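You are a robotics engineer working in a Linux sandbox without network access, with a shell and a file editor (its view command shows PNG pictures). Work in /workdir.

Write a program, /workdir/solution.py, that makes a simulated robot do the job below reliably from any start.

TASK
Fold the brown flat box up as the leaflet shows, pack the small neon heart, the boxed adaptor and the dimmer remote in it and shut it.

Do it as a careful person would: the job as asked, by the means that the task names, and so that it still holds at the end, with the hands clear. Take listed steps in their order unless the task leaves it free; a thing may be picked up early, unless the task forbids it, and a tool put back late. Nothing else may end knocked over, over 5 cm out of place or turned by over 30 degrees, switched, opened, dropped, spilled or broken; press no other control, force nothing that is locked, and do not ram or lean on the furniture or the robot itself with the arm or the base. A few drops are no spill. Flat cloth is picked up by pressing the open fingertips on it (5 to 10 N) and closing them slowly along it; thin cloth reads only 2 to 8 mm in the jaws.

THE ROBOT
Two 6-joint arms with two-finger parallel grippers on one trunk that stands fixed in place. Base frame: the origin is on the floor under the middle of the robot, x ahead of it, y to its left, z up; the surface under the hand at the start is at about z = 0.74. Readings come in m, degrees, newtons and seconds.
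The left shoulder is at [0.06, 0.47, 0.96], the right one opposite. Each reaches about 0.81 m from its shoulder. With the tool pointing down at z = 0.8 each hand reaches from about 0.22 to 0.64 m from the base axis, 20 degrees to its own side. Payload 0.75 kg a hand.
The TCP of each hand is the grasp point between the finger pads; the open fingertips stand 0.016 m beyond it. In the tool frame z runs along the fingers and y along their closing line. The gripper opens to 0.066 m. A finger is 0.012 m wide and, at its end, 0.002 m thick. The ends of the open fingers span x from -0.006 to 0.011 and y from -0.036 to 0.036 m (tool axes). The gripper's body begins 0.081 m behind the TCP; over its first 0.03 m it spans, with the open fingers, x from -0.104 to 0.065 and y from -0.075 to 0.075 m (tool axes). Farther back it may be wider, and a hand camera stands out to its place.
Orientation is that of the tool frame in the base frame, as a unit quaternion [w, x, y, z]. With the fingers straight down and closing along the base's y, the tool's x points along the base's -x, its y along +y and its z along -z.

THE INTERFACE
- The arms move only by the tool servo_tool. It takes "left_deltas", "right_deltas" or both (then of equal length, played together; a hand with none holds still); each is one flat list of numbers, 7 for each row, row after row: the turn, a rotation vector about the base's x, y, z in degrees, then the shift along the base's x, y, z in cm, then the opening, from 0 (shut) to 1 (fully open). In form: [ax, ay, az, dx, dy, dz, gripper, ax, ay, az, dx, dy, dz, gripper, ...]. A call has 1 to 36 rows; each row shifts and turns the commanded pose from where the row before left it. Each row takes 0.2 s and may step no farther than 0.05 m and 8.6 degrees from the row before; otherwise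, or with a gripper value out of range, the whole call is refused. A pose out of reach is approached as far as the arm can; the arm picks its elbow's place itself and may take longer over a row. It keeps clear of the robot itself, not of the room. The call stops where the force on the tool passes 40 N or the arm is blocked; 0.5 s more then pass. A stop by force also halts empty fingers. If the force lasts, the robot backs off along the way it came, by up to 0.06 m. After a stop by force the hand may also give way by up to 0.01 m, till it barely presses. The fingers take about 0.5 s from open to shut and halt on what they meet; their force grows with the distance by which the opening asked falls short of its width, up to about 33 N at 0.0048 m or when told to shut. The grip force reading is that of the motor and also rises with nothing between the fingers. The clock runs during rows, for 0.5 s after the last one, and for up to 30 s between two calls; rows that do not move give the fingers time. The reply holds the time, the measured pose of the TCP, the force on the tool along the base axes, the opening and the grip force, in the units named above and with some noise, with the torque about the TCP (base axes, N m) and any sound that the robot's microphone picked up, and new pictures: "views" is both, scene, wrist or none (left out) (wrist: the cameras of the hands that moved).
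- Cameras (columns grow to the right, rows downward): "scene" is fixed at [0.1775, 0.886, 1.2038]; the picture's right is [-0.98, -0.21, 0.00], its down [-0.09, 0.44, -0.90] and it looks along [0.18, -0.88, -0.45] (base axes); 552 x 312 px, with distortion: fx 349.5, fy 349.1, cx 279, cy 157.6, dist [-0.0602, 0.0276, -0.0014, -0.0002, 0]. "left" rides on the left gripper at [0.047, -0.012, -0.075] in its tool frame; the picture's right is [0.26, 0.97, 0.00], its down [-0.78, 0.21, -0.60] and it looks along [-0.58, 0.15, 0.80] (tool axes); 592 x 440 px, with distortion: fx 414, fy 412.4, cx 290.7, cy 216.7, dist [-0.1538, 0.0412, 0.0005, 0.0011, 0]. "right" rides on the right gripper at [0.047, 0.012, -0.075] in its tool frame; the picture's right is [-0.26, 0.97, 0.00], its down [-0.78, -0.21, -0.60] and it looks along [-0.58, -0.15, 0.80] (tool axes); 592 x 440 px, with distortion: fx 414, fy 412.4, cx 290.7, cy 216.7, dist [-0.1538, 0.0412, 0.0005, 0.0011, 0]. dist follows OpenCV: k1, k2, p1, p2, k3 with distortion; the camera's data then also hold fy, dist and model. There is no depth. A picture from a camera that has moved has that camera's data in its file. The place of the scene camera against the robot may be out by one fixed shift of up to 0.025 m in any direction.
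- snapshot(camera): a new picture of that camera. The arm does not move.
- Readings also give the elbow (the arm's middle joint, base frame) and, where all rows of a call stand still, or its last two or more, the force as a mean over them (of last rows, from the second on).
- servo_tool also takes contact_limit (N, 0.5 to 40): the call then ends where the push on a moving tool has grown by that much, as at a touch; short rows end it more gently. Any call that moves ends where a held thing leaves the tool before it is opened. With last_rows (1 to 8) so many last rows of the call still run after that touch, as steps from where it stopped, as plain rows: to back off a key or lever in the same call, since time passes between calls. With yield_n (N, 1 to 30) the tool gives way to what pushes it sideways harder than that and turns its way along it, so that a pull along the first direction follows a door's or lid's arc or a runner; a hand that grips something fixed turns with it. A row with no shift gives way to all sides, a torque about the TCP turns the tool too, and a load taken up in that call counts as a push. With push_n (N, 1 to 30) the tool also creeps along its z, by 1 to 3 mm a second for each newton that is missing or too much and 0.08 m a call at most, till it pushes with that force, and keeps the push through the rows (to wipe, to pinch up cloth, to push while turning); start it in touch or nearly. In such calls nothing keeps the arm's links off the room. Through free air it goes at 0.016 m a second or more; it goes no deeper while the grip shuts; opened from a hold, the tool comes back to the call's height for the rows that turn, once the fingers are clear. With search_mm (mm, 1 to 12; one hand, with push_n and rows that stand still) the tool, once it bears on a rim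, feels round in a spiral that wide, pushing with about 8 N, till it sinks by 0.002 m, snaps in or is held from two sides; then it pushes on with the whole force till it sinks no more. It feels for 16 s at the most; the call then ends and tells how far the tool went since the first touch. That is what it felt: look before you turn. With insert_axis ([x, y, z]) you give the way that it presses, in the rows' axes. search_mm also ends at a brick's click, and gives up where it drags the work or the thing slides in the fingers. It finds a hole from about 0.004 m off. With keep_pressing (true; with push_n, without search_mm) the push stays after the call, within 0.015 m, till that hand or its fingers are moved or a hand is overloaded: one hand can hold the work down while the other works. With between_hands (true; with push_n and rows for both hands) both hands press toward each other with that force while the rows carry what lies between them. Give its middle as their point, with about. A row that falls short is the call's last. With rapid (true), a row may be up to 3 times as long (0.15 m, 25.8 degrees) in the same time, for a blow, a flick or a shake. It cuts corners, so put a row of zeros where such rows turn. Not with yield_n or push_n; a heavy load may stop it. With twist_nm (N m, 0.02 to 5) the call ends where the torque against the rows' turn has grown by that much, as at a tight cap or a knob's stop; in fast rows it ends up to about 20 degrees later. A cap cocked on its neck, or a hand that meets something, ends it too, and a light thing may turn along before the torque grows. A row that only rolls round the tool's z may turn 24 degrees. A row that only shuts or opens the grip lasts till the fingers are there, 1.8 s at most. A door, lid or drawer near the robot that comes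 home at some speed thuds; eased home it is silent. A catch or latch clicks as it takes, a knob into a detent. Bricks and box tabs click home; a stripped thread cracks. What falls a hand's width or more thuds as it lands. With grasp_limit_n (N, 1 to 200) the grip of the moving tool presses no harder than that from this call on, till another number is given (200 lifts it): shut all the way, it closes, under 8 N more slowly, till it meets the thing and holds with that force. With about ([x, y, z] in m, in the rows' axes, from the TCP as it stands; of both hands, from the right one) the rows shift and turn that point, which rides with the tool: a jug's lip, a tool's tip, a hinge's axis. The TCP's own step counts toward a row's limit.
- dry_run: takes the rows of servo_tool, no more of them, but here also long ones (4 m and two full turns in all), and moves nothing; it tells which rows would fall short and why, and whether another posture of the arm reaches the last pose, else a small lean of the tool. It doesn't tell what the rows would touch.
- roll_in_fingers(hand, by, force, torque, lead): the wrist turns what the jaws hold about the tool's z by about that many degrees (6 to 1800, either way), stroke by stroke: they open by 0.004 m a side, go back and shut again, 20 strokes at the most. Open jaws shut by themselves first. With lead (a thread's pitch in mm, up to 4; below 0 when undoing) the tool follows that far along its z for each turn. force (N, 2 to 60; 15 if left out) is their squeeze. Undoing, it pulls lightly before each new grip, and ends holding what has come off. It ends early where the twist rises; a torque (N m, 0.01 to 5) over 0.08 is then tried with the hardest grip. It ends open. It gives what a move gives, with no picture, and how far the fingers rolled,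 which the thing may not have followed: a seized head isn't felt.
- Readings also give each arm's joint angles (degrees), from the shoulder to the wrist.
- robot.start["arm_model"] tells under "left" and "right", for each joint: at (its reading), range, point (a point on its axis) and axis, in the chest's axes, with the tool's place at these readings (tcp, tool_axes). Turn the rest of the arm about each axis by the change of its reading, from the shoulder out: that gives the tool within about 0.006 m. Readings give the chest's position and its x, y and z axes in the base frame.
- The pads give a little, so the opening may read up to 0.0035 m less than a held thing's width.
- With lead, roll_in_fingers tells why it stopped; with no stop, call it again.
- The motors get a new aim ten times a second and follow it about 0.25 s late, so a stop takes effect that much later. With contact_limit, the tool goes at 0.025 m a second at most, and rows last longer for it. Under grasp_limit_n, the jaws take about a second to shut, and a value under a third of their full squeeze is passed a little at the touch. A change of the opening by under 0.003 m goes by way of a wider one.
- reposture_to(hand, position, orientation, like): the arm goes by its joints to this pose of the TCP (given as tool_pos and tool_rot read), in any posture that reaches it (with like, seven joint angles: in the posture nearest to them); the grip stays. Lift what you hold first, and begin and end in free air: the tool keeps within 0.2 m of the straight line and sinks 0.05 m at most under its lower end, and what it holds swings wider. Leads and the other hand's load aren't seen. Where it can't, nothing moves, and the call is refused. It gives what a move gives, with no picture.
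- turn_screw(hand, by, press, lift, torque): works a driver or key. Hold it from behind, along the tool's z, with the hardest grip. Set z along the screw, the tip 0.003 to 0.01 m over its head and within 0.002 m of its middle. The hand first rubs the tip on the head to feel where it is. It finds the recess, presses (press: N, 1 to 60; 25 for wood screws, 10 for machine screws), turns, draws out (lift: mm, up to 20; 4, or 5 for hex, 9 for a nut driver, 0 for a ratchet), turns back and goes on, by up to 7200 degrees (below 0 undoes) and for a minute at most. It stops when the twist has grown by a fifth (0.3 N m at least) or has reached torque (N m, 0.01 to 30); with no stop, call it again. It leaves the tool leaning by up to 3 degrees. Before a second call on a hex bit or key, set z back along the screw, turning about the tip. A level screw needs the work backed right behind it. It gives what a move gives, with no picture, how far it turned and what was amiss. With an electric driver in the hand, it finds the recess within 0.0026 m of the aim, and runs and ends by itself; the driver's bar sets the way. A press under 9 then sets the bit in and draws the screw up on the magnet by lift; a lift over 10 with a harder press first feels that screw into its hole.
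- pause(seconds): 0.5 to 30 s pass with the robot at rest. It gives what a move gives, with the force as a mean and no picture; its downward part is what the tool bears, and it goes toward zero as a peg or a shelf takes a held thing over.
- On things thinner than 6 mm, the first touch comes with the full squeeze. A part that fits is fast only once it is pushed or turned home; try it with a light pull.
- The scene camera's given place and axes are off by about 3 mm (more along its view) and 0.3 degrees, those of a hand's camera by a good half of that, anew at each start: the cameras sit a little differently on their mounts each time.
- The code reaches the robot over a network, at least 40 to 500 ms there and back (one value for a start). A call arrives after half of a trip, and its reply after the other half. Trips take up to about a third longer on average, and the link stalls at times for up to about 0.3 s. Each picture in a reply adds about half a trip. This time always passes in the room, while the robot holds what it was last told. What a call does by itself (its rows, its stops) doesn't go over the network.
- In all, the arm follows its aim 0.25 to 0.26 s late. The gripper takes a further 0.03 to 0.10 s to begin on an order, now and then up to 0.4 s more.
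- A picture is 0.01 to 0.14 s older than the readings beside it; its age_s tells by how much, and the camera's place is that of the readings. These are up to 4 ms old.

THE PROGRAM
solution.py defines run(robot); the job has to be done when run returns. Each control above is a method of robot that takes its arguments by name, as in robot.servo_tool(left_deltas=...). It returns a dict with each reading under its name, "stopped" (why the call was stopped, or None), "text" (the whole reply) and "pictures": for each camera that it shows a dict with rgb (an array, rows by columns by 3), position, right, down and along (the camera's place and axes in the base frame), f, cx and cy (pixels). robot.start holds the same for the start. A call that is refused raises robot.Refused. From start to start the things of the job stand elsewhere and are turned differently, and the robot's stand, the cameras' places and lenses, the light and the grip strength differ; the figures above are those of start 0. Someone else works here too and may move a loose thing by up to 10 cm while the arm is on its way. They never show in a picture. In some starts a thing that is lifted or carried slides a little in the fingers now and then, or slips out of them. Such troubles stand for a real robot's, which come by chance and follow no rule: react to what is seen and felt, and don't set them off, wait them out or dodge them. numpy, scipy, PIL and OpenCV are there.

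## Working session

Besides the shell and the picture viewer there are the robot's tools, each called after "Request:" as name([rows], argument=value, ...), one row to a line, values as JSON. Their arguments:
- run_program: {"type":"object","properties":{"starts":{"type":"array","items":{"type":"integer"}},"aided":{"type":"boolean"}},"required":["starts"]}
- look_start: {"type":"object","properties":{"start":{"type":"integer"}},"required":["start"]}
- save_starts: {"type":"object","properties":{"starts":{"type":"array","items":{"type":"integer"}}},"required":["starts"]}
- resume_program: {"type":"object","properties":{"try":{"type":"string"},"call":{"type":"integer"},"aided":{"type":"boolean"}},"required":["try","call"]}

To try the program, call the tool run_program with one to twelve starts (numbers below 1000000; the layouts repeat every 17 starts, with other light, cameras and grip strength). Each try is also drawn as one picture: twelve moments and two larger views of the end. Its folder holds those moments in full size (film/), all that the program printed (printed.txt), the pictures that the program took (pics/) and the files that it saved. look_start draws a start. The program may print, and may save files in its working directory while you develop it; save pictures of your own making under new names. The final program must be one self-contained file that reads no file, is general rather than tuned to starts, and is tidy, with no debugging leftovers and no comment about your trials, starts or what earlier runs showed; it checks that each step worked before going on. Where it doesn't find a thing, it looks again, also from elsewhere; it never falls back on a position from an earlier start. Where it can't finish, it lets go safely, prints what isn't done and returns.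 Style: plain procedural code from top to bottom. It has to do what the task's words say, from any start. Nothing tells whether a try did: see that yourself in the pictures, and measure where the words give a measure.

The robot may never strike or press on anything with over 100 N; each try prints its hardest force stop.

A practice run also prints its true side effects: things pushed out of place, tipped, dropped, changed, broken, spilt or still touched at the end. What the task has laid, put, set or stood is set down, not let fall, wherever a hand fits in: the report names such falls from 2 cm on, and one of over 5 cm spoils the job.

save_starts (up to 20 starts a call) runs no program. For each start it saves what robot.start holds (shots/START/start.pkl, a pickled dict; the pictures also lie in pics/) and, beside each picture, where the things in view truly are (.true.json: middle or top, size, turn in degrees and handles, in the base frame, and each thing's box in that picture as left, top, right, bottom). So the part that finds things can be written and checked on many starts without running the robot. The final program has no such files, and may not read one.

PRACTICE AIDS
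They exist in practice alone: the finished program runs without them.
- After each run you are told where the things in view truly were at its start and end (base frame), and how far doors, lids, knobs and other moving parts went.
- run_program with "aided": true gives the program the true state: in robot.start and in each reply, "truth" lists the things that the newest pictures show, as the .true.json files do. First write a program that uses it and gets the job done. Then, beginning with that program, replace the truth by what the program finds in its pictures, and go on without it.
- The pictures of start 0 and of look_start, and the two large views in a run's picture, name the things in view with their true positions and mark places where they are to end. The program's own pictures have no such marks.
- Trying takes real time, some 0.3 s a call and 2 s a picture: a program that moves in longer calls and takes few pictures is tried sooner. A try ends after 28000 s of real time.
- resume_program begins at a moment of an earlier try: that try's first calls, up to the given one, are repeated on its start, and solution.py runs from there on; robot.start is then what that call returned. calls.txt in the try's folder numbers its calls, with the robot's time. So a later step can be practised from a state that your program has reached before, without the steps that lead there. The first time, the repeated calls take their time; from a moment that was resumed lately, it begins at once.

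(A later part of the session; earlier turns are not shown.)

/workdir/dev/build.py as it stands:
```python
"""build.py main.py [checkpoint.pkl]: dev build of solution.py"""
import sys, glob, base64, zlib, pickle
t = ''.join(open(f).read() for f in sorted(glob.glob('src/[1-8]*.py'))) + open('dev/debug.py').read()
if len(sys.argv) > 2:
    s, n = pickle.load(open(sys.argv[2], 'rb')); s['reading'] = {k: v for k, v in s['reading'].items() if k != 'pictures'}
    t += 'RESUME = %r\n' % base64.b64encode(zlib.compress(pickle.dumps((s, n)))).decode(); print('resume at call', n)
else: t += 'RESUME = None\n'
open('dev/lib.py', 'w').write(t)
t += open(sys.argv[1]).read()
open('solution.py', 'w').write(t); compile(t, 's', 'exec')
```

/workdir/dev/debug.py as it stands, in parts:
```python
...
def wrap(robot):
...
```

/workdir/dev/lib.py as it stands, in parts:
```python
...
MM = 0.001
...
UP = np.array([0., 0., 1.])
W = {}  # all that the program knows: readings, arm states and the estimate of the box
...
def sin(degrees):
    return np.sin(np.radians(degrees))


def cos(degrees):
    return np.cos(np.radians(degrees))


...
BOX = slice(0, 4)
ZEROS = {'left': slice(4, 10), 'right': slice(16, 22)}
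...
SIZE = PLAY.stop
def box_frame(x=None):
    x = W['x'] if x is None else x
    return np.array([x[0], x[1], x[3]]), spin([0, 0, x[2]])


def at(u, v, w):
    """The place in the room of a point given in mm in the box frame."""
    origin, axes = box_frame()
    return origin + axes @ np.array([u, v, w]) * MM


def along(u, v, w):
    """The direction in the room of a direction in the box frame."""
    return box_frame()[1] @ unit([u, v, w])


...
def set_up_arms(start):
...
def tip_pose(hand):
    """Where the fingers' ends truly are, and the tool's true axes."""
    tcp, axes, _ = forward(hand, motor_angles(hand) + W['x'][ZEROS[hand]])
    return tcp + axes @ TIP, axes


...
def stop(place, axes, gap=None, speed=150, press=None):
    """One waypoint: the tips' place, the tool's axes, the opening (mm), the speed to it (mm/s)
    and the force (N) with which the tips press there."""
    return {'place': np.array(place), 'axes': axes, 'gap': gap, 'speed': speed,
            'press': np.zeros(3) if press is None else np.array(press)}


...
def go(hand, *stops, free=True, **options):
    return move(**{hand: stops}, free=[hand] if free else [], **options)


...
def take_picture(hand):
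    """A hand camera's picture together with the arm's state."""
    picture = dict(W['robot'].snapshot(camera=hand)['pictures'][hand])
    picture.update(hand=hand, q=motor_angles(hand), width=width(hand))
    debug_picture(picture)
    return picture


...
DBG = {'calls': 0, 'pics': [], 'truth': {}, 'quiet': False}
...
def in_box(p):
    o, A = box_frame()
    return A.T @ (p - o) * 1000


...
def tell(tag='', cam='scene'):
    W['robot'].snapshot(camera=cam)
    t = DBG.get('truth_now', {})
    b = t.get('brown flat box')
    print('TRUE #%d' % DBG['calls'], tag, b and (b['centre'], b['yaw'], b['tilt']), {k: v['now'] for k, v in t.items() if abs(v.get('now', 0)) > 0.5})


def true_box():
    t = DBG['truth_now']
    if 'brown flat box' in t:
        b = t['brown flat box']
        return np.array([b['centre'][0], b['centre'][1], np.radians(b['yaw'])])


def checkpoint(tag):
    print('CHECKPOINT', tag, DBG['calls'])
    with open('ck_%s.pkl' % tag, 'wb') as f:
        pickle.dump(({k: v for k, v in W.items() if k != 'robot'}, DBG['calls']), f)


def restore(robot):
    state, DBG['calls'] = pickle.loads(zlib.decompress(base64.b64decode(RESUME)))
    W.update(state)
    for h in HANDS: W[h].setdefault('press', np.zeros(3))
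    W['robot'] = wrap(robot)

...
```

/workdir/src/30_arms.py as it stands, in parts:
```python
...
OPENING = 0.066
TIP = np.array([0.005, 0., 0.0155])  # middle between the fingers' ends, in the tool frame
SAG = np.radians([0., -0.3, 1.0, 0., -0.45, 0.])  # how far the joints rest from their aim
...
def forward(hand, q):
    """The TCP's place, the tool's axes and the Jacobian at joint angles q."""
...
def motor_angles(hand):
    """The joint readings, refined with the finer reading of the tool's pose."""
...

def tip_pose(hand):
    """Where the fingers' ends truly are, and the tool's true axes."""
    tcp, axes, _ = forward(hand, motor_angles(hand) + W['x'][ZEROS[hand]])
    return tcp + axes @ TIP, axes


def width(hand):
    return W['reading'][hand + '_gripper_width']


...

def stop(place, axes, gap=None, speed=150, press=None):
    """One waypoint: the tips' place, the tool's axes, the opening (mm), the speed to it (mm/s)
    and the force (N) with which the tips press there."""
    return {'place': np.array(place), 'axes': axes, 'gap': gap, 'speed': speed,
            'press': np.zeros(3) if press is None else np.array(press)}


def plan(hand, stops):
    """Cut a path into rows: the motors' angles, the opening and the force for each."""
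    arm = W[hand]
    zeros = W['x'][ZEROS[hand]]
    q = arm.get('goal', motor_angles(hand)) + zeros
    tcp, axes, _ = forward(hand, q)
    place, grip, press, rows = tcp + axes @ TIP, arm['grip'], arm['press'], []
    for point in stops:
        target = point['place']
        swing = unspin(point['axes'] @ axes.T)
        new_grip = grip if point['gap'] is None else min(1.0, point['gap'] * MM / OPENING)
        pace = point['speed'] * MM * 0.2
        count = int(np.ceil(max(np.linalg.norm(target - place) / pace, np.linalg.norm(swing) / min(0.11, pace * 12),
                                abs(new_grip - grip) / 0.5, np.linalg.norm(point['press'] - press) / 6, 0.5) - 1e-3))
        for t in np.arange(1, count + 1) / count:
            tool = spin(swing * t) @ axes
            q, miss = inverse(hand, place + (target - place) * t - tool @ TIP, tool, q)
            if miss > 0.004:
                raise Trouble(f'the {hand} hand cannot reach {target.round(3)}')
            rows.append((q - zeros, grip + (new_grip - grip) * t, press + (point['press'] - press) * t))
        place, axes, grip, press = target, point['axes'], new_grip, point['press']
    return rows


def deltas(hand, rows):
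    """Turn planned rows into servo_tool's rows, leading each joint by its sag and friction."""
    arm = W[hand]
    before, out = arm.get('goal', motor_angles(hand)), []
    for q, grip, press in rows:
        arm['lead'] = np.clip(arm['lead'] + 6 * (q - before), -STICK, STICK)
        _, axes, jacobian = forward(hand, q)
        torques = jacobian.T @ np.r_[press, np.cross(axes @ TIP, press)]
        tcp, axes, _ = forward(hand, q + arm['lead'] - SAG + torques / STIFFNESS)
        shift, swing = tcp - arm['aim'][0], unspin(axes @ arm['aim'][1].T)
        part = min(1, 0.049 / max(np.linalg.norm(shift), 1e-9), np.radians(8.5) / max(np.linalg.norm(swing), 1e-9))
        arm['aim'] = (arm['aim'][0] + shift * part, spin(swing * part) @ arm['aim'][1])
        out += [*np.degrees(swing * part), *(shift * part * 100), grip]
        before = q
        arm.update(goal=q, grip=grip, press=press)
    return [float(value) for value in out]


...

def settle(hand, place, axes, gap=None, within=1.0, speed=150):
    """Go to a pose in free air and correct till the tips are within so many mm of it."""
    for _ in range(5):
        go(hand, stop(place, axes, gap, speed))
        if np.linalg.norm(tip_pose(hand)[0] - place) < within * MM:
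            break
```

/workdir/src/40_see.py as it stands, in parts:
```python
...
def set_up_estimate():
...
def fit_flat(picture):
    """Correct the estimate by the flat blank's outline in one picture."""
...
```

View /workdir/tmp/a.png

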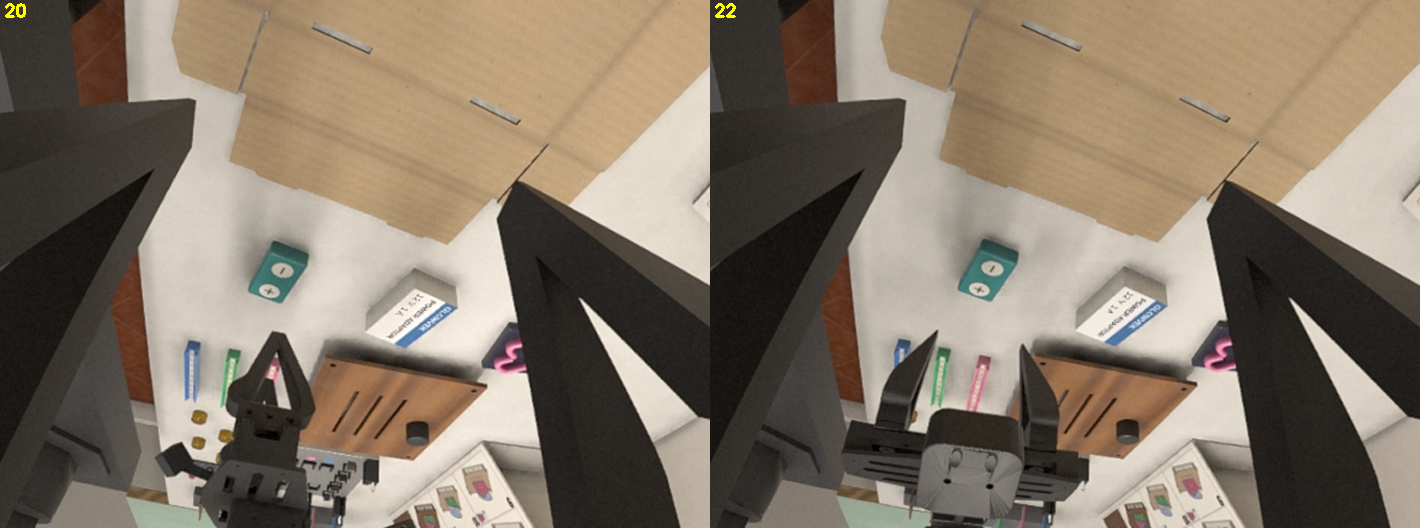

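Request:
resume_program(try="006_start4", call=18, aided=true)

```text
start 4: the program ran to its end; ended at 51 s after 17 calls; force stops 0; side effects: none; picture: runs/017_start4/film.png
truly, at the start (base frame, m): brown flat box middle [0.391, 0.135, 0.741], turned -10.0 degrees; small neon heart middle [0.578, -0.184, 0.749], turned 95.0 degrees; brown flat box inside top [0.391, 0.137, 0.743], turned -10.0 degrees; boxed adaptor middle [0.445, -0.15, 0.752], turned -106.0 degrees; dimmer remote middle [0.322, -0.143, 0.748], turned -102.0 degrees; slotted deck middle [0.475, -0.35, 0.773], turned -90.0 degrees; brown flat box left side middle [0.27, 0.156, 0.741], turned to 0.0 degrees (shut 90.0, open 0.0); pink light bar middle [0.34, -0.355, 0.749], turned -90.0 degrees; deck rest middle [0.475, -0.35, 0.75], turned -90.0 degrees; brown flat box left front ear middle [0.252, 0.05, 0.741], turned to -0.0 degrees (shut 90.0, open 0.0); brown flat box front wall middle [0.373, 0.028, 0.741], turned to -0.0 degrees (shut 90.0, open 0.0); green light bar middle [0.295, -0.355, 0.749], turned -90.0 degrees; brown flat box wall top middle [0.368, -0.001, 0.741], turned to -0.0 degrees (shut 90.0, open 0.0); brown flat box left back ear middle [0.288, 0.262, 0.741], turned to 0.0 degrees (shut 90.0, open 0.0); brown flat box back wall middle [0.409, 0.242, 0.741], turned to -0.0 degrees (shut 90.0, open 0.0); blue light bar middle [0.25, -0.355, 0.749], turned -90.0 degrees
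truly, at the end (base frame, m): brown flat box middle [0.392, 0.133, 0.742], turned -10.0 degrees; small neon heart middle [0.578, -0.184, 0.749], turned 95.0 degrees; brown flat box inside top [0.393, 0.135, 0.743], turned -10.0 degrees; boxed adaptor middle [0.445, -0.15, 0.752], turned -106.0 degrees; dimmer remote middle [0.322, -0.143, 0.748], turned -102.0 degrees; brown flat box left side middle [0.271, 0.155, 0.742], turned to 0.3 degrees (shut 90.0, open 0.0); brown flat box left back ear middle [0.29, 0.26, 0.742], turned to 1.1 degrees (shut 90.0, open 0.0); brown flat box left front ear middle [0.252, 0.049, 0.742], turned to 0.4 degrees (shut 90.0, open 0.0); brown flat box back wall middle [0.411, 0.24, 0.742], turned to -0.0 degrees (shut 90.0, open 0.0); brown flat box front wall middle [0.373, 0.027, 0.742], turned to 0.2 degrees (shut 90.0, open 0.0); brown flat box wall top middle [0.368, -0.003, 0.742], turned to 0.0 degrees (shut 90.0, open 0.0); brown flat box left lid wing middle [0.319, 0.364, 0.742], turned to 0.1 degrees (shut 90.0, open 0.0); brown flat box inner wall middle [0.363, -0.032, 0.742], turned to 0.0 degrees (shut 90.0, open 0.0); brown flat box lid middle [0.429, 0.341, 0.741], turned to 0.0 degrees (shut 90.0, open 0.0); green light bar middle [0.295, -0.355, 0.749], turned -90.0 degrees; brown flat box right side middle [0.514, 0.112, 0.742], turned to 0.3 degrees (shut 90.0, open 0.0)
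truly, parts that move: brown flat box left side turns from 90 (shut) to 0 (open) degrees: 0 at the start, -0.2 to 0.3 on the way, 0.3 at the end; brown flat box left front ear turns from 90 (shut) to 0 (open) degrees: -0 at the start, -0 to 0.5 on the way, 0.4 at the end; brown flat box front wall turns from 90 (shut) to 0 (open) degrees: -0 at the start, -0 to 0.2 on the way, 0.2 at the end; brown flat box wall top turns from 90 (shut) to 0 (open) degrees: -0 at the start, -0 to -0 on the way, 0 at the end; brown flat box left back ear turns from 90 (shut) to 0 (open) degrees: 0 at the start, 0 to 1.2 on the way, 1.1 at the end; brown flat box back wall turns from 90 (shut) to 0 (open) degrees: -0 at the start, -0 to 0.1 on the way, -0 at the end; brown flat box inner wall turns from 90 (shut) to 0 (open) degrees: -0 at the start, -0 to -0 on the way, 0 at the end; brown flat box right front ear turns from 90 (shut) to 0 (open) degrees: -0 at the start, -0 to 0.4 on the way, 0.4 at the end
#19 t29 r [  -2.5 -336.4  169.4] e[0.2 3.9 9.8] F[ 1.  3. -1.] w66.0
#20 t34 l [117.2  21.6   8.2] e[-2.5  1.6 -2.4] F[-8.  5.  9.] w65.3
#21 t35 l [121.3  20.3   7.2] e[1.6 0.3 4.6] F[-8.  5. 28.] w65.0
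#22 t36 l [124.6  20.5   6.3] e[6.4 0.5 3.7] F[10. -4. 16.] w54.1
3.2
#23 t37 l [119.8  21.2   6.1] e[1.6 1.2 2.1] F[ 5. -2. 20.] w38.9
0.1
#24 t39 l [109.5  21.4   7.1] e[-8.1  1.4 -2.3] F[-4.  2. 23.] w18.2
2.2
TRUE #25 lifted ([0.394, 0.132, 0.741], -9.0, 0) {'back ear+': 1.0}
#26 t40 l [115.5  22.7  31.4] e[-2.7  2.7 -8.6] F[-6.  4.  0.] w66.0
TRUE #27 released ([0.379, 0.136, 0.741], -10.0, 0) {'back ear+': 0.9}
#28 t43 l [-119.5   20.3    9.8] e[ 0.2  0.3 -0.7] F[ 1. -1.  2.] w66.0
#29 t45 l [-119.4   20.2    5.9] e[0.3 0.2 3.3] F[ 1.  1. 36.] w66.0
#30 t46 l [-124.3   19.9    5.1] e[-6.1 -0.1  2.5] F[-8.  3. 32.] w56.1
1.8
#31 t47 l [-121.8   19.5    4.6] e[-3.6 -0.5  0.6] F[-5.  2. 22.] w40.3
0.1
#32 t48 l [-115.2   19.3    6.7] e[ 2.4 -0.7 -2.7] F[ 2. -1. 13.] w21.5
0.7
TRUE #33 lifted ([0.376, 0.138, 0.741], -10.0, 0) {'back ear-': 1.2}
#34 t50 l [-117.7   18.1   42.4] e[ 0.5 -1.9  2.4] F[ 2. -2. -2.] w66.0
TRUE #35 released ([0.392, 0.133, 0.742], -10.0, 0) {'back ear-': 1.1}
```

```bash
cd /workdir && cat > dev/e7.py <<'EOF'
T = tool_axes
def run(robot):
    restore(robot); DBG['quiet'] = True
    go('right', stop([0.33, -0.3, 0.95], T([0, 0, -1], [-1, 0, 0])))
    for hand, spots in (('left', [((120, 20), (1, 0)), ((120, 20), (-1, 0)), ((-120, 20), (1, 0)), ((0, 300), (0, 1)), ((-40, -160), (0, 1)), ((0, 0), (1, 0))]),):
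      for (u, v), y in spots:
        A = T(along(0, 0, -1), along(*y, 0))
        try:
            go(hand, stop(tip_pose(hand)[0] * [1, 1, 0] + UP * 0.8, tip_pose(hand)[1]), stop(at(u, v, 60), A, 66), stop(at(u, v, 25), A))
        except Trouble as e:
            print(e); continue
        take_picture(hand)
        out = []
        for side in (-1, 1):
            B = T(along(*(np.array(y) * -side * sin(5)), -cos(5)), along(*y, 0))
            uu, vv = np.array([u, v]) + np.array(y) * (side * 33 - (12 if u > 0 else -12 if u < 0 else 0) * (y[0]) - 0)
            go(hand, stop(at(u, v, 14), B))
            for f in (4, 12):
                go(hand, stop(at(u, v, 5), B, speed=20, press=-UP * f), free=False)
                p, R = tip_pose(hand)
                tips = [in_box(p + R[:, 1] * k * 0.034) for k in (-1, 1)]
                low = min(tips, key=lambda t: t[2])
                print((u, v), side, f, 'low tip', low.round(1), 'other', max(t[2] for t in tips).round(1), 'F', W['reading'][hand + '_force'], 'T', W['reading'][hand + '_ft_torque'])
            take_picture(hand)
EOF
python3 dev/build.py dev/e7.py runs/006_start4/ck_cal.pkl
```

```text
resume at call 18
```

Request:
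resume_program(try="006_start4", call=18, aided=true)

```text
start 4: the program ran to its end; ended at 90 s after 51 calls; force stops 0; side effects: order box is still touched; picture: runs/018_start4/film.png
truly, at the start (base frame, m): brown flat box middle [0.391, 0.135, 0.741], turned -10.0 degrees; small neon heart middle [0.578, -0.184, 0.749], turned 95.0 degrees; brown flat box inside top [0.391, 0.137, 0.743], turned -10.0 degrees; boxed adaptor middle [0.445, -0.15, 0.752], turned -106.0 degrees; dimmer remote middle [0.322, -0.143, 0.748], turned -102.0 degrees; slotted deck middle [0.475, -0.35, 0.773], turned -90.0 degrees; brown flat box left side middle [0.27, 0.156, 0.741], turned to 0.0 degrees (shut 90.0, open 0.0); pink light bar middle [0.34, -0.355, 0.749], turned -90.0 degrees; deck rest middle [0.475, -0.35, 0.75], turned -90.0 degrees; brown flat box left front ear middle [0.252, 0.05, 0.741], turned to -0.0 degrees (shut 90.0, open 0.0); brown flat box front wall middle [0.373, 0.028, 0.741], turned to -0.0 degrees (shut 90.0, open 0.0); green light bar middle [0.295, -0.355, 0.749], turned -90.0 degrees; brown flat box wall top middle [0.368, -0.001, 0.741], turned to -0.0 degrees (shut 90.0, open 0.0); brown flat box left back ear middle [0.288, 0.262, 0.741], turned to 0.0 degrees (shut 90.0, open 0.0); brown flat box back wall middle [0.409, 0.242, 0.741], turned to -0.0 degrees (shut 90.0, open 0.0); blue light bar middle [0.25, -0.355, 0.749], turned -90.0 degrees
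truly, at the end (base frame, m): brown flat box middle [0.381, 0.143, 0.741], turned -11.0 degrees; small neon heart middle [0.578, -0.184, 0.749], turned 95.0 degrees; brown flat box inside top [0.381, 0.144, 0.743], turned -11.0 degrees; boxed adaptor middle [0.445, -0.15, 0.752], turned -106.0 degrees; dimmer remote middle [0.322, -0.143, 0.748], turned -102.0 degrees; brown flat box front wall middle [0.361, 0.036, 0.742], turned to 0.0 degrees (shut 90.0, open 0.0); brown flat box right side middle [0.502, 0.12, 0.741], turned to 0.0 degrees (shut 90.0, open 0.0); brown flat box back wall middle [0.401, 0.249, 0.741], turned to 0.0 degrees (shut 90.0, open 0.0); brown flat box wall top middle [0.356, 0.007, 0.742], turned to 1.0 degrees (shut 90.0, open 0.0); brown flat box left side middle [0.26, 0.165, 0.742], turned to 0.1 degrees (shut 90.0, open 0.0); brown flat box right front ear middle [0.482, 0.014, 0.742], turned to 0.0 degrees (shut 90.0, open 0.0); brown flat box inner wall middle [0.35, -0.022, 0.742], turned to -0.0 degrees (shut 90.0, open 0.0); brown flat box right back ear middle [0.522, 0.226, 0.742], turned to 0.1 degrees (shut 90.0, open 0.0); brown flat box left front ear middle [0.24, 0.06, 0.742], turned to 0.2 degrees (shut 90.0, open 0.0); brown flat box left back ear middle [0.28, 0.271, 0.742], turned to 1.2 degrees (shut 90.0, open 0.0); brown flat box lid middle [0.42, 0.35, 0.742], turned to -0.0 degrees (shut 90.0, open 0.0)
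truly, parts that move: brown flat box left side turns from 90 (shut) to 0 (open) degrees: 0 at the start, -0.2 to 0.1 on the way, 0.1 at the end; brown flat box left front ear turns from 90 (shut) to 0 (open) degrees: -0 at the start, -0 to 0.2 on the way, 0.2 at the end; brown flat box front wall turns from 90 (shut) to 0 (open) degrees: -0 at the start, -0.1 to 0.1 on the way, 0 at the end; brown flat box wall top turns from 90 (shut) to 0 (open) degrees: -0 at the start, -0 to 1 on the way, 1 at the end; brown flat box left back ear turns from 90 (shut) to 0 (open) degrees: 0 at the start, 0 to 1.3 on the way, 1.2 at the end; brown flat box back wall turns from 90 (shut) to 0 (open) degrees: -0 at the start, -0 to 0.1 on the way, 0 at the end; brown flat box inner wall turns from 90 (shut) to 0 (open) degrees: -0 at the start, -0 to -0 on the way, -0 at the end; brown flat box right front ear turns from 90 (shut) to 0 (open) degrees: -0 at the start, -0 to -0 on the way, 0 at the end
(120, 20) -1 4 low tip [85.5 20.3  5.6] other 12.0 F [1.5, -1.9, 9.3] T [0.15, 0.42, -0.01]
(120, 20) -1 12 low tip [85.1 20.6  5.7] other 12.2 F [2.2, -0.8, 16.0] T [0.08, 0.44, -0.01]
(120, 20) 1 4 low tip [152.3  21.8   3. ] other 9.5 F [-6.9, 5.1, 9.2] T [0.01, -0.32, 0.11]
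(120, 20) 1 12 low tip [152.7  22.1   3. ] other 9.5 F [-1.2, 3.0, 21.7] T [0.03, -0.56, 0.15]
the left hand cannot reach [0.513 0.134 0.8  ]
(-120, 20) -1 4 low tip [-154.6   22.6    4.2] other 10.2 F [-1.1, 2.2, 21.1] T [0.37, 0.78, -0.06]
(-120, 20) -1 12 low tip [-154.5   22.8    4.2] other 10.4 F [-0.5, 2.4, 31.1] T [0.42, 1.04, 0.01]
(-120, 20) 1 4 low tip [-86.7  19.9   4.5] other 10.5 F [-4.9, 5.3, 14.4] T [0.08, -0.5, 0.1]
(-120, 20) 1 12 low tip [-86.3  20.1   4.4] other 10.5 F [-6.3, 4.8, 24.8] T [0.11, -0.68, 0.14]
(0, 300) -1 4 low tip [ -1.8 266.4   5.3] other 11.8 F [-4.8, 0.6, 21.7] T [-0.7, 0.34, -0.25]
(0, 300) -1 12 low tip [ -1.7 266.2   5.3] other 11.8 F [-4.1, 0.9, 32.0] T [-0.92, 0.33, -0.23]
(0, 300) 1 4 low tip [ -1.7 334.6   2.7] other 8.8 F [-0.8, 1.3, 19.7] T [0.74, 0.03, 0.2]
(0, 300) 1 12 low tip [ -1.7 334.9   2.6] other 8.6 F [-1.3, 1.9, 29.6] T [1.03, -0.04, 0.14]
(-40, -160) -1 4 low tip [ -38.  -193.7    1.5] other 7.7 F [-3.0, 8.2, 7.4] T [-0.21, 0.08, 0.01]
(-40, -160) -1 12 low tip [ -37.7 -193.7    1.5] other 7.5 F [1.8, -0.4, 19.4] T [-0.57, 0.26, -0.1]
(-40, -160) 1 4 low tip [ -40.8 -125.1    4.5] other 10.4 F [0.4, -0.1, 14.7] T [0.61, -0.05, 0.07]
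(-40, -160) 1 12 low tip [ -40.6 -124.8    4.4] other 10.3 F [0.4, -2.4, 28.0] T [0.98, 0.01, 0.05]
(0, 0) -1 4 low tip [-36.3   0.7   5. ] other 10.7 F [-3.5, 1.3, 19.0] T [0.25, 0.72, 0.02]
(0, 0) -1 12 low tip [-36.1   1.    5.1] other 10.9 F [-1.7, 0.7, 33.3] T [0.39, 1.1, -0.02]
(0, 0) 1 4 low tip [34.6  0.9  5.4] other 11.2 F [-5.1, 5.0, 12.0] T [0.11, -0.28, 0.04]
(0, 0) 1 12 low tip [35.6  0.4  5.1] other 10.6 F [-2.9, 4.0, 25.4] T [0.09, -0.67, 0.16]
```

```bash
cd /workdir && python3 - <<'EOF'
import re
p='src/30_arms.py'; s=open(p).read()
s=s.replace('''def tip_pose(hand):
    """Where the fingers' ends truly are, and the tool's true axes."""
    tcp, axes, _ = forward(hand, motor_angles(hand) + W['x'][ZEROS[hand]])
    return tcp + axes @ TIP, axes
''','''def tip_point(side):
    """A point on the line between the fingers' ends, so many mm from its middle, in the tool frame."""
    return TIP + [0, side * MM, 0]


def tip_pose(hand, side=0):
    """Where the fingers' ends truly are, and the tool's true axes."""
    tcp, axes, _ = forward(hand, motor_angles(hand) + W['x'][ZEROS[hand]])
    return tcp + axes @ tip_point(side), axes
''')
s=s.replace('''def stop(place, axes, gap=None, speed=150, press=None):
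    """One waypoint: the tips' place, the tool's axes, the opening (mm), the speed to it (mm/s)
    and the force (N) with which the tips press there."""
    return {'place': np.array(place), 'axes': axes, 'gap': gap, 'speed': speed,
''','''def stop(place, axes, gap=None, speed=150, press=None, side=0):
    """One waypoint: the tips' place, the tool's axes, the opening (mm), the speed to it (mm/s),
    the force (N) with which the tips press there, and which point between the tips is meant."""
    return {'place': np.array(place), 'axes': axes, 'gap': gap, 'speed': speed, 'tip': tip_point(side),
''')
s=s.replace('''    place, grip, press, rows = tcp + axes @ TIP, arm['grip'], arm['press'], []
    for point in stops:
        target = point['place']
''','''    grip, press, rows = arm['grip'], arm['press'], []
    for point in stops:
        target, tip = point['place'], point['tip']
        place = tcp + axes @ tip
''')
s=s.replace("place + (target - place) * t - tool @ TIP, tool, q)","place + (target - place) * t - tool @ tip, tool, q)")
s=s.replace("press + (point['press'] - press) * t))\n        place, axes, grip, press = target, point['axes'], new_grip, point['press']","press + (point['press'] - press) * t, tip))\n        tcp, axes, grip, press = target - point['axes'] @ tip, point['axes'], new_grip, point['press']")
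s=s.replace("for q, grip, press in rows:","for q, grip, press, tip in rows:").replace("np.cross(axes @ TIP, press)","np.cross(axes @ tip, press)")
s=s[:s.index('def settle(')]+'''def settle(hand, point, within=1.5):
    """Go to a waypoint in free air and correct till the tips are within so many mm of it, sideways."""
    for _ in range(4):
        go(hand, point)
        place, axes = tip_pose(hand)
        if np.linalg.norm((place + axes @ (point['tip'] - TIP) - point['place'])[:2]) < within * MM:
            break


def stay(hand):
    """Let the next path begin where the hand has got to."""
    W[hand]['goal'] = motor_angles(hand)


def touched(hand, side, way, point, spread):
    """Correct the estimate: a fingertip touches a plane of the box frame, given by its normal and a point."""
    q = motor_angles(hand)
    tcp, axes, jacobian = forward(hand, q + W['x'][ZEROS[hand]])
    lever = axes @ tip_point(side)
    slope = np.zeros(SIZE)
    slope[ZEROS[hand]] = np.r_[way, np.cross(lever, way)] @ jacobian
    slope[BOX] = -way[0], -way[1], -np.cross(tcp + lever - box_frame()[0], way)[2], -way[2]
    gain = W['P'] @ slope / (slope @ W['P'] @ slope + (spread * MM) ** 2)
    W['x'] = W['x'] + gain * (way @ (point - tcp - lever))
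    W['P'] = W['P'] - np.outer(gain, slope @ W['P'])
'''
s=s.replace("TIP = np.array([0.005, 0., 0.0155])","TIP = np.array([0.005, 0., 0.0175])")
open(p,'w').write(s)
EOF
cat > dev/e6.py <<'EOF'
T = tool_axes
def straddle(hand, crease, out, length, flip, top=28):
    crease, out = np.array(crease, float), np.array(out, float)
    def axes(beta):
        return T(along(*(out * sin(beta)), -cos(beta)), flip * along(*out, 0))
    spot = crease + out * (length + 6 - 66)
    go(hand, stop(at(*spot, 70), axes(0), 66, side=-33 * flip))
    settle(hand, stop(at(*spot, 17), axes(-2), side=-33 * flip))
    go(hand, stop(at(*spot, 1), axes(-2), speed=20, side=-33 * flip), free=False)
    stay(hand); p = tip_pose(hand, -33 * flip)[0]; print('inner', in_box(p), 'outer', in_box(tip_pose(hand, 33 * flip)[0]))
    go(hand, stop(p, axes(-2.4), press=-UP * 12, side=-33 * flip), free=False)
    p = tip_pose(hand, -33 * flip)[0]; print('inner', in_box(p), 'outer', in_box(tip_pose(hand, 33 * flip)[0]))
    go(hand, stop(p, axes(-2.4), 0, press=-UP * 12, side=-30 * flip), free=False, grasp_limit_n=5); print(W['reading'][hand + '_finger_force'])
    half = width(hand) / MM / 2
    stay(hand); p = tip_pose(hand, -half * flip)[0]; print('inner', in_box(p), 'outer', in_box(tip_pose(hand, half * flip)[0]))
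    go(hand, stop(p, axes(-1), 0, press=-UP * 12, side=-half * flip), free=False, grasp_limit_n=11); print(W['reading'][hand + '_finger_force'])
    for b in (10, 20, top):
        go(hand, stop(p, axes(b), 0, speed=20, press=-UP * 12, side=-half * flip), free=False); print(W['reading'][hand + '_finger_force'])
        if width(hand) < 0.05: break
    tell('lifted')
    go(hand, stop(p, axes(15), 66, press=-UP * 3, side=-33 * flip), stop(p + UP * 0.04, axes(0), side=-33 * flip), free=False, grasp_limit_n=200); tell('released')
def run(robot):
    restore(robot)
    s = -1
    def fin(u, w, tilt=0, **k):
        return stop(at(s * u, 30, w), T(along(-s * sin(tilt), 0, -cos(tilt)), along(1, 0, 0)), 66, side=33 * s, **k)
    def arc(a, c, tilt=0, **k):
        if a <= 90:
            return fin(96.5 + 53.2 * cos(a) + 1.5 * sin(a) - c * sin(tilt), 1.5 + 53.2 * sin(a) - 1.5 * cos(a) - c * cos(tilt), tilt, **k)
        return fin(96.5 + (53.2 - c) * cos(a) + 1.5 * sin(a), 1.5 + (53.2 - c) * sin(a) - 1.5 * cos(a), tilt, **k)
    go('right', stop([0.33, -0.2, 0.9], T([0, 0, -1], [-1, 0, 0])))
    straddle('left', (96.5, 20), (1, 0), 53.2, flip=1)
    W['x'][:2] = true_box()[:2]
    straddle('left', (-96.5, 20), (-1, 0), 53.2, flip=-1)
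    W['x'][:2] = true_box()[:2]
    if DBG['truth_now']['side-']['now'] < 4: return
    A = T(along(0, 0.8, -1), along(-1, 0, 0))
    go('right', stop(at(20, -60, 40), A, 30), stop(at(20, -60, 16), A, 30))
    go('right', stop(at(20, -60, 4), A, speed=30), stop(at(20, -60, 4), A, press=-UP * 10), free=False)
    go('left', fin(158, 30, 5), fin(156, 12, 5, speed=50))
    checkpoint('lifted')
    go('left', fin(156, 2, 5, speed=20), free=False)
    go('left', *[arc(a, 9 + max(0, a - 40) / 8, 5, speed=40) for a in (12, 22, 32, 42)], free=False); tell(42)
    go('left', *[arc(a, 9 + max(0, a - 40) / 8, 0, speed=40) for a in (52, 62, 72, 82, 90)], free=False); tell(90)
    if DBG['truth_now']['side-']['now'] < 60: return
    go('left', fin(130, 38), free=False); tell('released')
    for top in (105, 120, 135):
        go('left', *[arc(a, 15, 0, speed=40) for a in range(90, top + 1, 5)], free=False); tell(top)
        go('left', fin(130, 38), free=False); tell('released')
    take_picture('left')
EOF
python3 dev/build.py dev/e6.py runs/006_start4/ck_cal.pkl
```

```text
resume at call 18
```

Request:
resume_program(try="006_start4", call=18, aided=true)

```text
start 4: the program ran to its end; ended at 77 s after 35 calls; force stops 0; side effects: order box is still touched; picture: runs/019_start4/film.png
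truly, at the start (base frame, m): brown flat box middle [0.391, 0.135, 0.741], turned -10.0 degrees; small neon heart middle [0.578, -0.184, 0.749], turned 95.0 degrees; brown flat box inside top [0.391, 0.137, 0.743], turned -10.0 degrees; boxed adaptor middle [0.445, -0.15, 0.752], turned -106.0 degrees; dimmer remote middle [0.322, -0.143, 0.748], turned -102.0 degrees; slotted deck middle [0.475, -0.35, 0.773], turned -90.0 degrees; brown flat box left side middle [0.27, 0.156, 0.741], turned to 0.0 degrees (shut 90.0, open 0.0); pink light bar middle [0.34, -0.355, 0.749], turned -90.0 degrees; deck rest middle [0.475, -0.35, 0.75], turned -90.0 degrees; brown flat box left front ear middle [0.252, 0.05, 0.741], turned to -0.0 degrees (shut 90.0, open 0.0); brown flat box front wall middle [0.373, 0.028, 0.741], turned to -0.0 degrees (shut 90.0, open 0.0); green light bar middle [0.295, -0.355, 0.749], turned -90.0 degrees; brown flat box wall top middle [0.368, -0.001, 0.741], turned to -0.0 degrees (shut 90.0, open 0.0); brown flat box left back ear middle [0.288, 0.262, 0.741], turned to 0.0 degrees (shut 90.0, open 0.0); brown flat box back wall middle [0.409, 0.242, 0.741], turned to -0.0 degrees (shut 90.0, open 0.0); blue light bar middle [0.25, -0.355, 0.749], turned -90.0 degrees
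truly, at the end (base frame, m): brown flat box middle [0.41, 0.135, 0.741], turned -9.0 degrees; small neon heart middle [0.578, -0.184, 0.749], turned 95.0 degrees; brown flat box inside top [0.41, 0.136, 0.743], turned -9.0 degrees; boxed adaptor middle [0.445, -0.15, 0.752], turned -106.0 degrees; dimmer remote middle [0.322, -0.143, 0.748], turned -102.0 degrees; brown flat box front wall middle [0.393, 0.028, 0.742], turned to 0.2 degrees (shut 90.0, open 0.0); brown flat box wall top middle [0.389, -0.002, 0.742], turned to -0.0 degrees (shut 90.0, open 0.0); brown flat box left side middle [0.289, 0.153, 0.746], turned to 10.2 degrees (shut 90.0, open 0.0); brown flat box inner wall middle [0.384, -0.031, 0.742], turned to -0.0 degrees (shut 90.0, open 0.0); brown flat box left back ear middle [0.305, 0.26, 0.747], turned to 0.9 degrees (shut 90.0, open 0.0); brown flat box right front ear middle [0.515, 0.01, 0.743], turned to -0.1 degrees (shut 90.0, open 0.0); brown flat box back wall middle [0.426, 0.242, 0.741], turned to 0.0 degrees (shut 90.0, open 0.0); brown flat box right side middle [0.532, 0.116, 0.743], turned to 2.5 degrees (shut 90.0, open 0.0); brown flat box left front ear middle [0.272, 0.047, 0.746], turned to 0.2 degrees (shut 90.0, open 0.0); brown flat box left lid wing middle [0.331, 0.364, 0.742], turned to 0.7 degrees (shut 90.0, open 0.0); brown flat box right back ear middle [0.548, 0.222, 0.743], turned to 0.0 degrees (shut 90.0, open 0.0)
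truly, parts that move: brown flat box left side turns from 90 (shut) to 0 (open) degrees: 0 at the start, 0 to 30.9 on the way, 10.2 at the end; brown flat box left front ear turns from 90 (shut) to 0 (open) degrees: -0 at the start, -0 to 0.2 on the way, 0.2 at the end; brown flat box front wall turns from 90 (shut) to 0 (open) degrees: -0 at the start, -0 to 0.2 on the way, 0.2 at the end; brown flat box wall top turns from 90 (shut) to 0 (open) degrees: -0 at the start, -0 to -0 on the way, -0 at the end; brown flat box left back ear turns from 90 (shut) to 0 (open) degrees: 0 at the start, 0 to 0.9 on the way, 0.9 at the end; brown flat box back wall turns from 90 (shut) to 0 (open) degrees: -0 at the start, -0 to 0.1 on the way, 0 at the end; brown flat box inner wall turns from 90 (shut) to 0 (open) degrees: -0 at the start, -0 to -0 on the way, -0 at the end; brown flat box right front ear turns from 90 (shut) to 0 (open) degrees: -0 at the start, -0.1 to -0 on the way, -0.1 at the end
 -0.2] F[ 9. -4. 11.] w61.7
5.6
inner [92.428 19.684  3.936] outer [154.086  20.101   1.695]
#25 t40 l [123.1  19.9   3.4] e[-0.2  0.3 -0. ] F[ 8. -3. 12.] w61.4
8.8
#26 t41 l [121.8  20.5   8.8] e[-1.   0.8 -0.5] F[ 6. -3. 11.] w61.1
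9.1
#27 t42 l [116.9  21.1  12.4] e[-4.6  1.4 -2.1] F[ 2. -3. 12.] w50.2
0.1
#28 t44 l [109.9  22.3   9. ] e[-9.8  2.6 -9.4] F[-0.  0. 10.] w20.5
0.1
TRUE #29 lifted ([0.401, 0.133, 0.741], -9.0, 0) {'side+': 2.2}
#30 t46 l [126.7  20.2  44.9] e[1.3 0.5 1. ] F[-6.  4.  1.] w66.0
TRUE #31 released ([0.392, 0.136, 0.742], -9.0, 0) {'side+': 2.3}
#32 t49 l [-117.6   16.7   81.4] e[ 5.1 -3.3 11.4] F[ 2. -2. -1.] w66.0
#33 t50 l [-123.8   22.5   13.5] e[-1.2  2.5 -2.4] F[ 1. -0.  0.] w66.0
#34 t51 l [-121.4   18.6   15.7] e[ 1.3 -1.4 -0.1] F[ 0.  0. -3.] w66.0
#35 t52 l [-122.1   19.6   17. ] e[ 0.6 -0.4  1.2] F[ 2. -2. -2.] w66.0
#36 t54 l [-124.3   22.6    1.1] e[-1.6  2.6  1.3] F[-5.  6. 16.] w65.3
inner [-91.347  22.689   2.143] outer [-157.316   22.607    0.118]
#37 t55 l [-124.6   22.9    0.9] e[-0.3  0.2  0.1] F[ 4. -3. 14.] w65.7
inner [-91.624  22.932   2.343] outer [-157.558   22.824   -0.617]
#38 t56 l [-120.9   23.     1.3] e[0.7 0.1 0.2] F[ 0. -0. 15.] w54.8
1.7
inner [-93.508  22.705   2.524] outer [-148.249   23.333    0.041]
#39 t57 l [-120.7   23.     2. ] e[ 0.2  0.3 -0.1] F[-2.  0. 21.] w53.8
8.7
#40 t59 l [-120.5   22.5    7.6] e[-0.  -0.2  0.3] F[-2.  1. 22.] w53.5
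9.1
#41 t61 l [-119.2   21.7   12.6] e[ 0.  -1.   0.7] F[-1.  1. 22.] w52.8
9.1
#42 t63 l [-118.8   21.3   16.4] e[-1.1 -1.4  1. ] F[-2. -1. 22.] w50.8
8.9
TRUE #43 lifted ([0.391, 0.136, 0.741], -10.0, 0) {'side-': 30.8, 'side+': 2.3}
#44 t65 l [-127.8   23.1   41.7] e[-1.3  0.4 -0.8] F[ 3. -1. -2.] w66.0
TRUE #45 released ([0.408, 0.133, 0.741], -9.0, 0) {'side-': 8.5, 'back ear-': 0.9, 'wing-': 0.7}
#46 t68 r [ 18.1 -63.    4.5] e[ -1.9  -3.  -11.5] F[-2. -4.  2.] w30.0
#47 t70 r [ 18.7 -59.5   3.9] e[-1.3  0.5 -0.1] F[-4. -4. 18.] w30.0
#48 t71 l [-128.6   32.9   11.6] e[-5.5  2.9 -3.3] F[-2.  2.  2.] w66.0
CHECKPOINT lifted 48
#49 t72 l [-119.9   27.2    5.8] e[ 3.2 -2.8  0.9] F[-1.  1.  2.] w66.0
#50 t74 l [-105.2   27.6   29.8] e[-1.9 -2.4  0.2] F[-0. -1. -2.] w66.0
TRUE #51 42 ([0.41, 0.135, 0.741], -9.0, 0) {'side-': 10.2, 'back ear-': 0.9, 'side+': 2.5, 'wing-': 0.7}
#52 t77 l [-62.8  28.8  38.8] e[ 2.2 -1.2 -0.6] F[-2.  1.  1.] w66.0
TRUE #53 90 ([0.41, 0.135, 0.741], -9.0, 0) {'side-': 10.2, 'back ear-': 0.9, 'side+': 2.5, 'wing-': 0.7}
```

```bash
cd /workdir && python3 - <<'EOF'
import json,glob,pickle
for s in range(17):
    T={}
    for f in glob.glob(f'shots/{s}/**/*.true.json',recursive=True):
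        t=json.load(open(f)); t=t['things'] if isinstance(t,dict) else t
        for a in t: T[a['name']]=a
    g=lambda n:(T[n]['centre'][:2],round(T[n]['yaw'])) if n in T else None
    print(s,g('brown flat box'),'H',g('small neon heart'),'A',g('boxed adaptor'),'R',g('dimmer remote'),'deck',g('slotted deck'))
EOF
cat > dev/e8.py <<'EOF'
T = tool_axes
def straddle(hand, name, crease, out, length, flip, top=30):
    crease, out = np.array(crease, float), np.array(out, float)
    def axes(beta):
        return T(along(*(out * sin(beta)), -cos(beta)), flip * along(*out, 0))
    spot = crease + out * (length + 6 - 66)
    go(hand, stop(tip_pose(hand)[0] * [1, 1, 0] + UP * 0.82, tip_pose(hand)[1]), stop(at(*spot, 70), axes(0), 66, side=-33 * flip))
    settle(hand, stop(at(*spot, 17), axes(-2), side=-33 * flip))
    go(hand, stop(at(*spot, 1), axes(-2), speed=20, side=-33 * flip), free=False)
    stay(hand); p = tip_pose(hand, -33 * flip)[0]
    go(hand, stop(p, axes(-2.4), press=-UP * 16, side=-33 * flip), free=False)
    p = tip_pose(hand, -33 * flip)[0]
    log = ['in', (in_box(p) - [*spot, 0]).round(1), 'lap %.1f' % ((p - tip_pose(hand, 33 * flip)[0])[2] * 1000)]
    go(hand, stop(p, axes(-2.4), 48, press=-UP * 16, side=-30 * flip), free=False, grasp_limit_n=5)
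    half = width(hand) / MM / 2
    stay(hand); p = tip_pose(hand, -half * flip)[0]
    for b in (0, 14, top):
        go(hand, stop(p, axes(b), 48, speed=25, press=-UP * 16, side=-half * flip), free=False, grasp_limit_n=11)
        r = W['reading']; log += ['| w%.1f N%.1f Fz%.0f' % (width(hand) * 1000, r[hand + '_finger_force'], r[hand + '_force'][2])]
    go(hand, stop(p, axes(12), speed=60, press=-UP * 10, side=-half * flip), free=False)
    go(hand, stop(p, axes(12), 66, press=-UP * 2, side=-33 * flip), stop(p + UP * 0.06, axes(0), side=-33 * flip), free=False, grasp_limit_n=200)
    take_picture(hand); t = DBG['truth_now']
    b = true_box()
    print(name, *log, '-> rest', t.get(name, {}).get('now'), 'moved', None if b is None else ((b - W['x'][:3]) * [1000, 1000, 57]).round(0))
    if b is not None: W['x'][:3] = b
def run(robot):
    W['robot'] = wrap(robot); W['reading'] = robot.start; DBG['quiet'] = True
    set_up_estimate(); set_up_arms(robot.start)
    b = DBG['truth']['brown flat box']
    W['x'][:3] = b['centre'][0], b['centre'][1], np.radians(b['yaw'])
    W['P'][:3, :3] = np.diag([0.0005, 0.0005, 0.005]) ** 2
    go('right', stop([0.33, -0.3, 1.0], T([0, 0, -1], [0, 1, 0])))
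    for p, z, y in [((-40, 120, 250), (-.4, 0, -1), (0, 1, 0)), ((0, 130, 150), (0, 0, -1), (1, 0, 0)), ((-60, 60, 110), (0.2, -0.2, -1), (0.5, 1, 0))]:
        go('left', stop(at(*p), T(along(*z), along(*y))))
        fit_flat(take_picture('left'))
    for a in [('side-', (-96.5, 20), (-1, 0), 53.2, -1), ('side+', (96.5, 20), (1, 0), 53.2, 1), ('wing-', (-92.2, 230), (-1, 0), 45, -1), ('wing+', (92.2, 230), (1, 0), 45, 1),
              ('flap', (0, 287.5), (0, 1), 45.5, 1), ('inner', (-10, -141.6), (0, -1), 51.2, -1)]:
        try: straddle('left', *a)
        except Trouble as e: print(a[0], e)
EOF
sed -i "s/^    print('DEBUG flat'.*/    debug_fit(picture, seen.sum(), share, x)/" src/40_see.py
cat >> dev/debug.py <<'EOF'

def debug_fit(picture, n, share, x):
    if not DBG['quiet'] or share < 0.8:
        print('fit', picture['hand'], n, round(share, 2), x[BOX], np.degrees(x[ZEROS[picture['hand']]]))

EOF
python3 dev/build.py dev/e8.py
```

```text
0 ([0.301, 0.099], -6) H ([0.487, -0.179], 52) A ([0.354, -0.214], -86) R ([0.282, -0.181], -111) deck ([0.425, -0.4], -90)
1 ([0.327, 0.14], -3) H ([0.603, -0.098], -126) A ([0.449, -0.095], -95) R ([0.349, -0.185], 143) deck None
2 ([0.364, 0.197], -3) H ([0.527, -0.152], 12) A ([0.331, -0.116], -41) R ([0.365, -0.249], -12) deck None
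3 ([0.364, 0.103], 31) H ([0.592, -0.263], -46) A ([0.431, -0.272], 109) R ([0.315, -0.225], -43) deck None
4 ([0.391, 0.135], -10) H ([0.578, -0.184], 95) A ([0.445, -0.15], -106) R ([0.322, -0.143], -102) deck ([0.475, -0.35], -90)
5 ([0.328, 0.222], -36) H ([0.538, 0.046], 112) A ([0.353, -0.083], -92) R ([0.247, -0.056], -119) deck None
6 ([0.419, 0.157], -4) H ([0.468, -0.098], -173) A ([0.531, -0.216], -120) R ([0.413, -0.185], 8) deck ([0.475, -0.4], -90)
7 ([0.524, 0.222], 4) H ([0.595, -0.13], -83) A ([0.461, -0.067], -85) R ([0.311, -0.088], 136) deck None
8 ([0.447, 0.089], -9) H ([0.593, -0.135], 107) A ([0.465, -0.164], 96) R ([0.383, -0.236], 70) deck None
9 ([0.329, 0.088], -21) H ([0.499, -0.189], -158) A ([0.4, -0.228], -95) R ([0.284, -0.241], 80) deck None
10 ([0.373, 0.114], -7) H ([0.565, -0.19], 134) A ([0.468, -0.15], -102) R ([0.302, -0.223], -89) deck ([0.576, -0.351], -83)
11 ([0.265, 0.179], -3) H ([0.427, -0.03], -77) A ([0.576, 0.003], 60) R ([0.322, -0.125], 158) deck ([0.425, -0.3], -90)
12 ([0.386, 0.145], 23) H ([0.584, -0.079], 102) A ([0.425, -0.161], -47) R ([0.263, -0.097], 23) deck ([0.475, -0.35], -90)
13 ([0.342, 0.164], 30) H ([0.461, -0.099], 152) A ([0.319, -0.18], 162) R ([0.351, -0.082], 113) deck None
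14 ([0.373, 0.08], -9) H ([0.521, -0.21], 4) A ([0.314, -0.298], -71) R ([0.295, -0.203], -31) deck ([0.475, -0.45], -90)
15 ([0.35, 0.262], -14) H ([0.524, -0.05], 124) A ([0.392, -0.11], -176) R ([0.316, -0.011], -84) deck ([0.425, -0.3], -90)
16 ([0.352, 0.135], -5) H ([0.608, -0.166], 160) A ([0.422, -0.121], 12) R ([0.319, -0.109], -68) deck None
```

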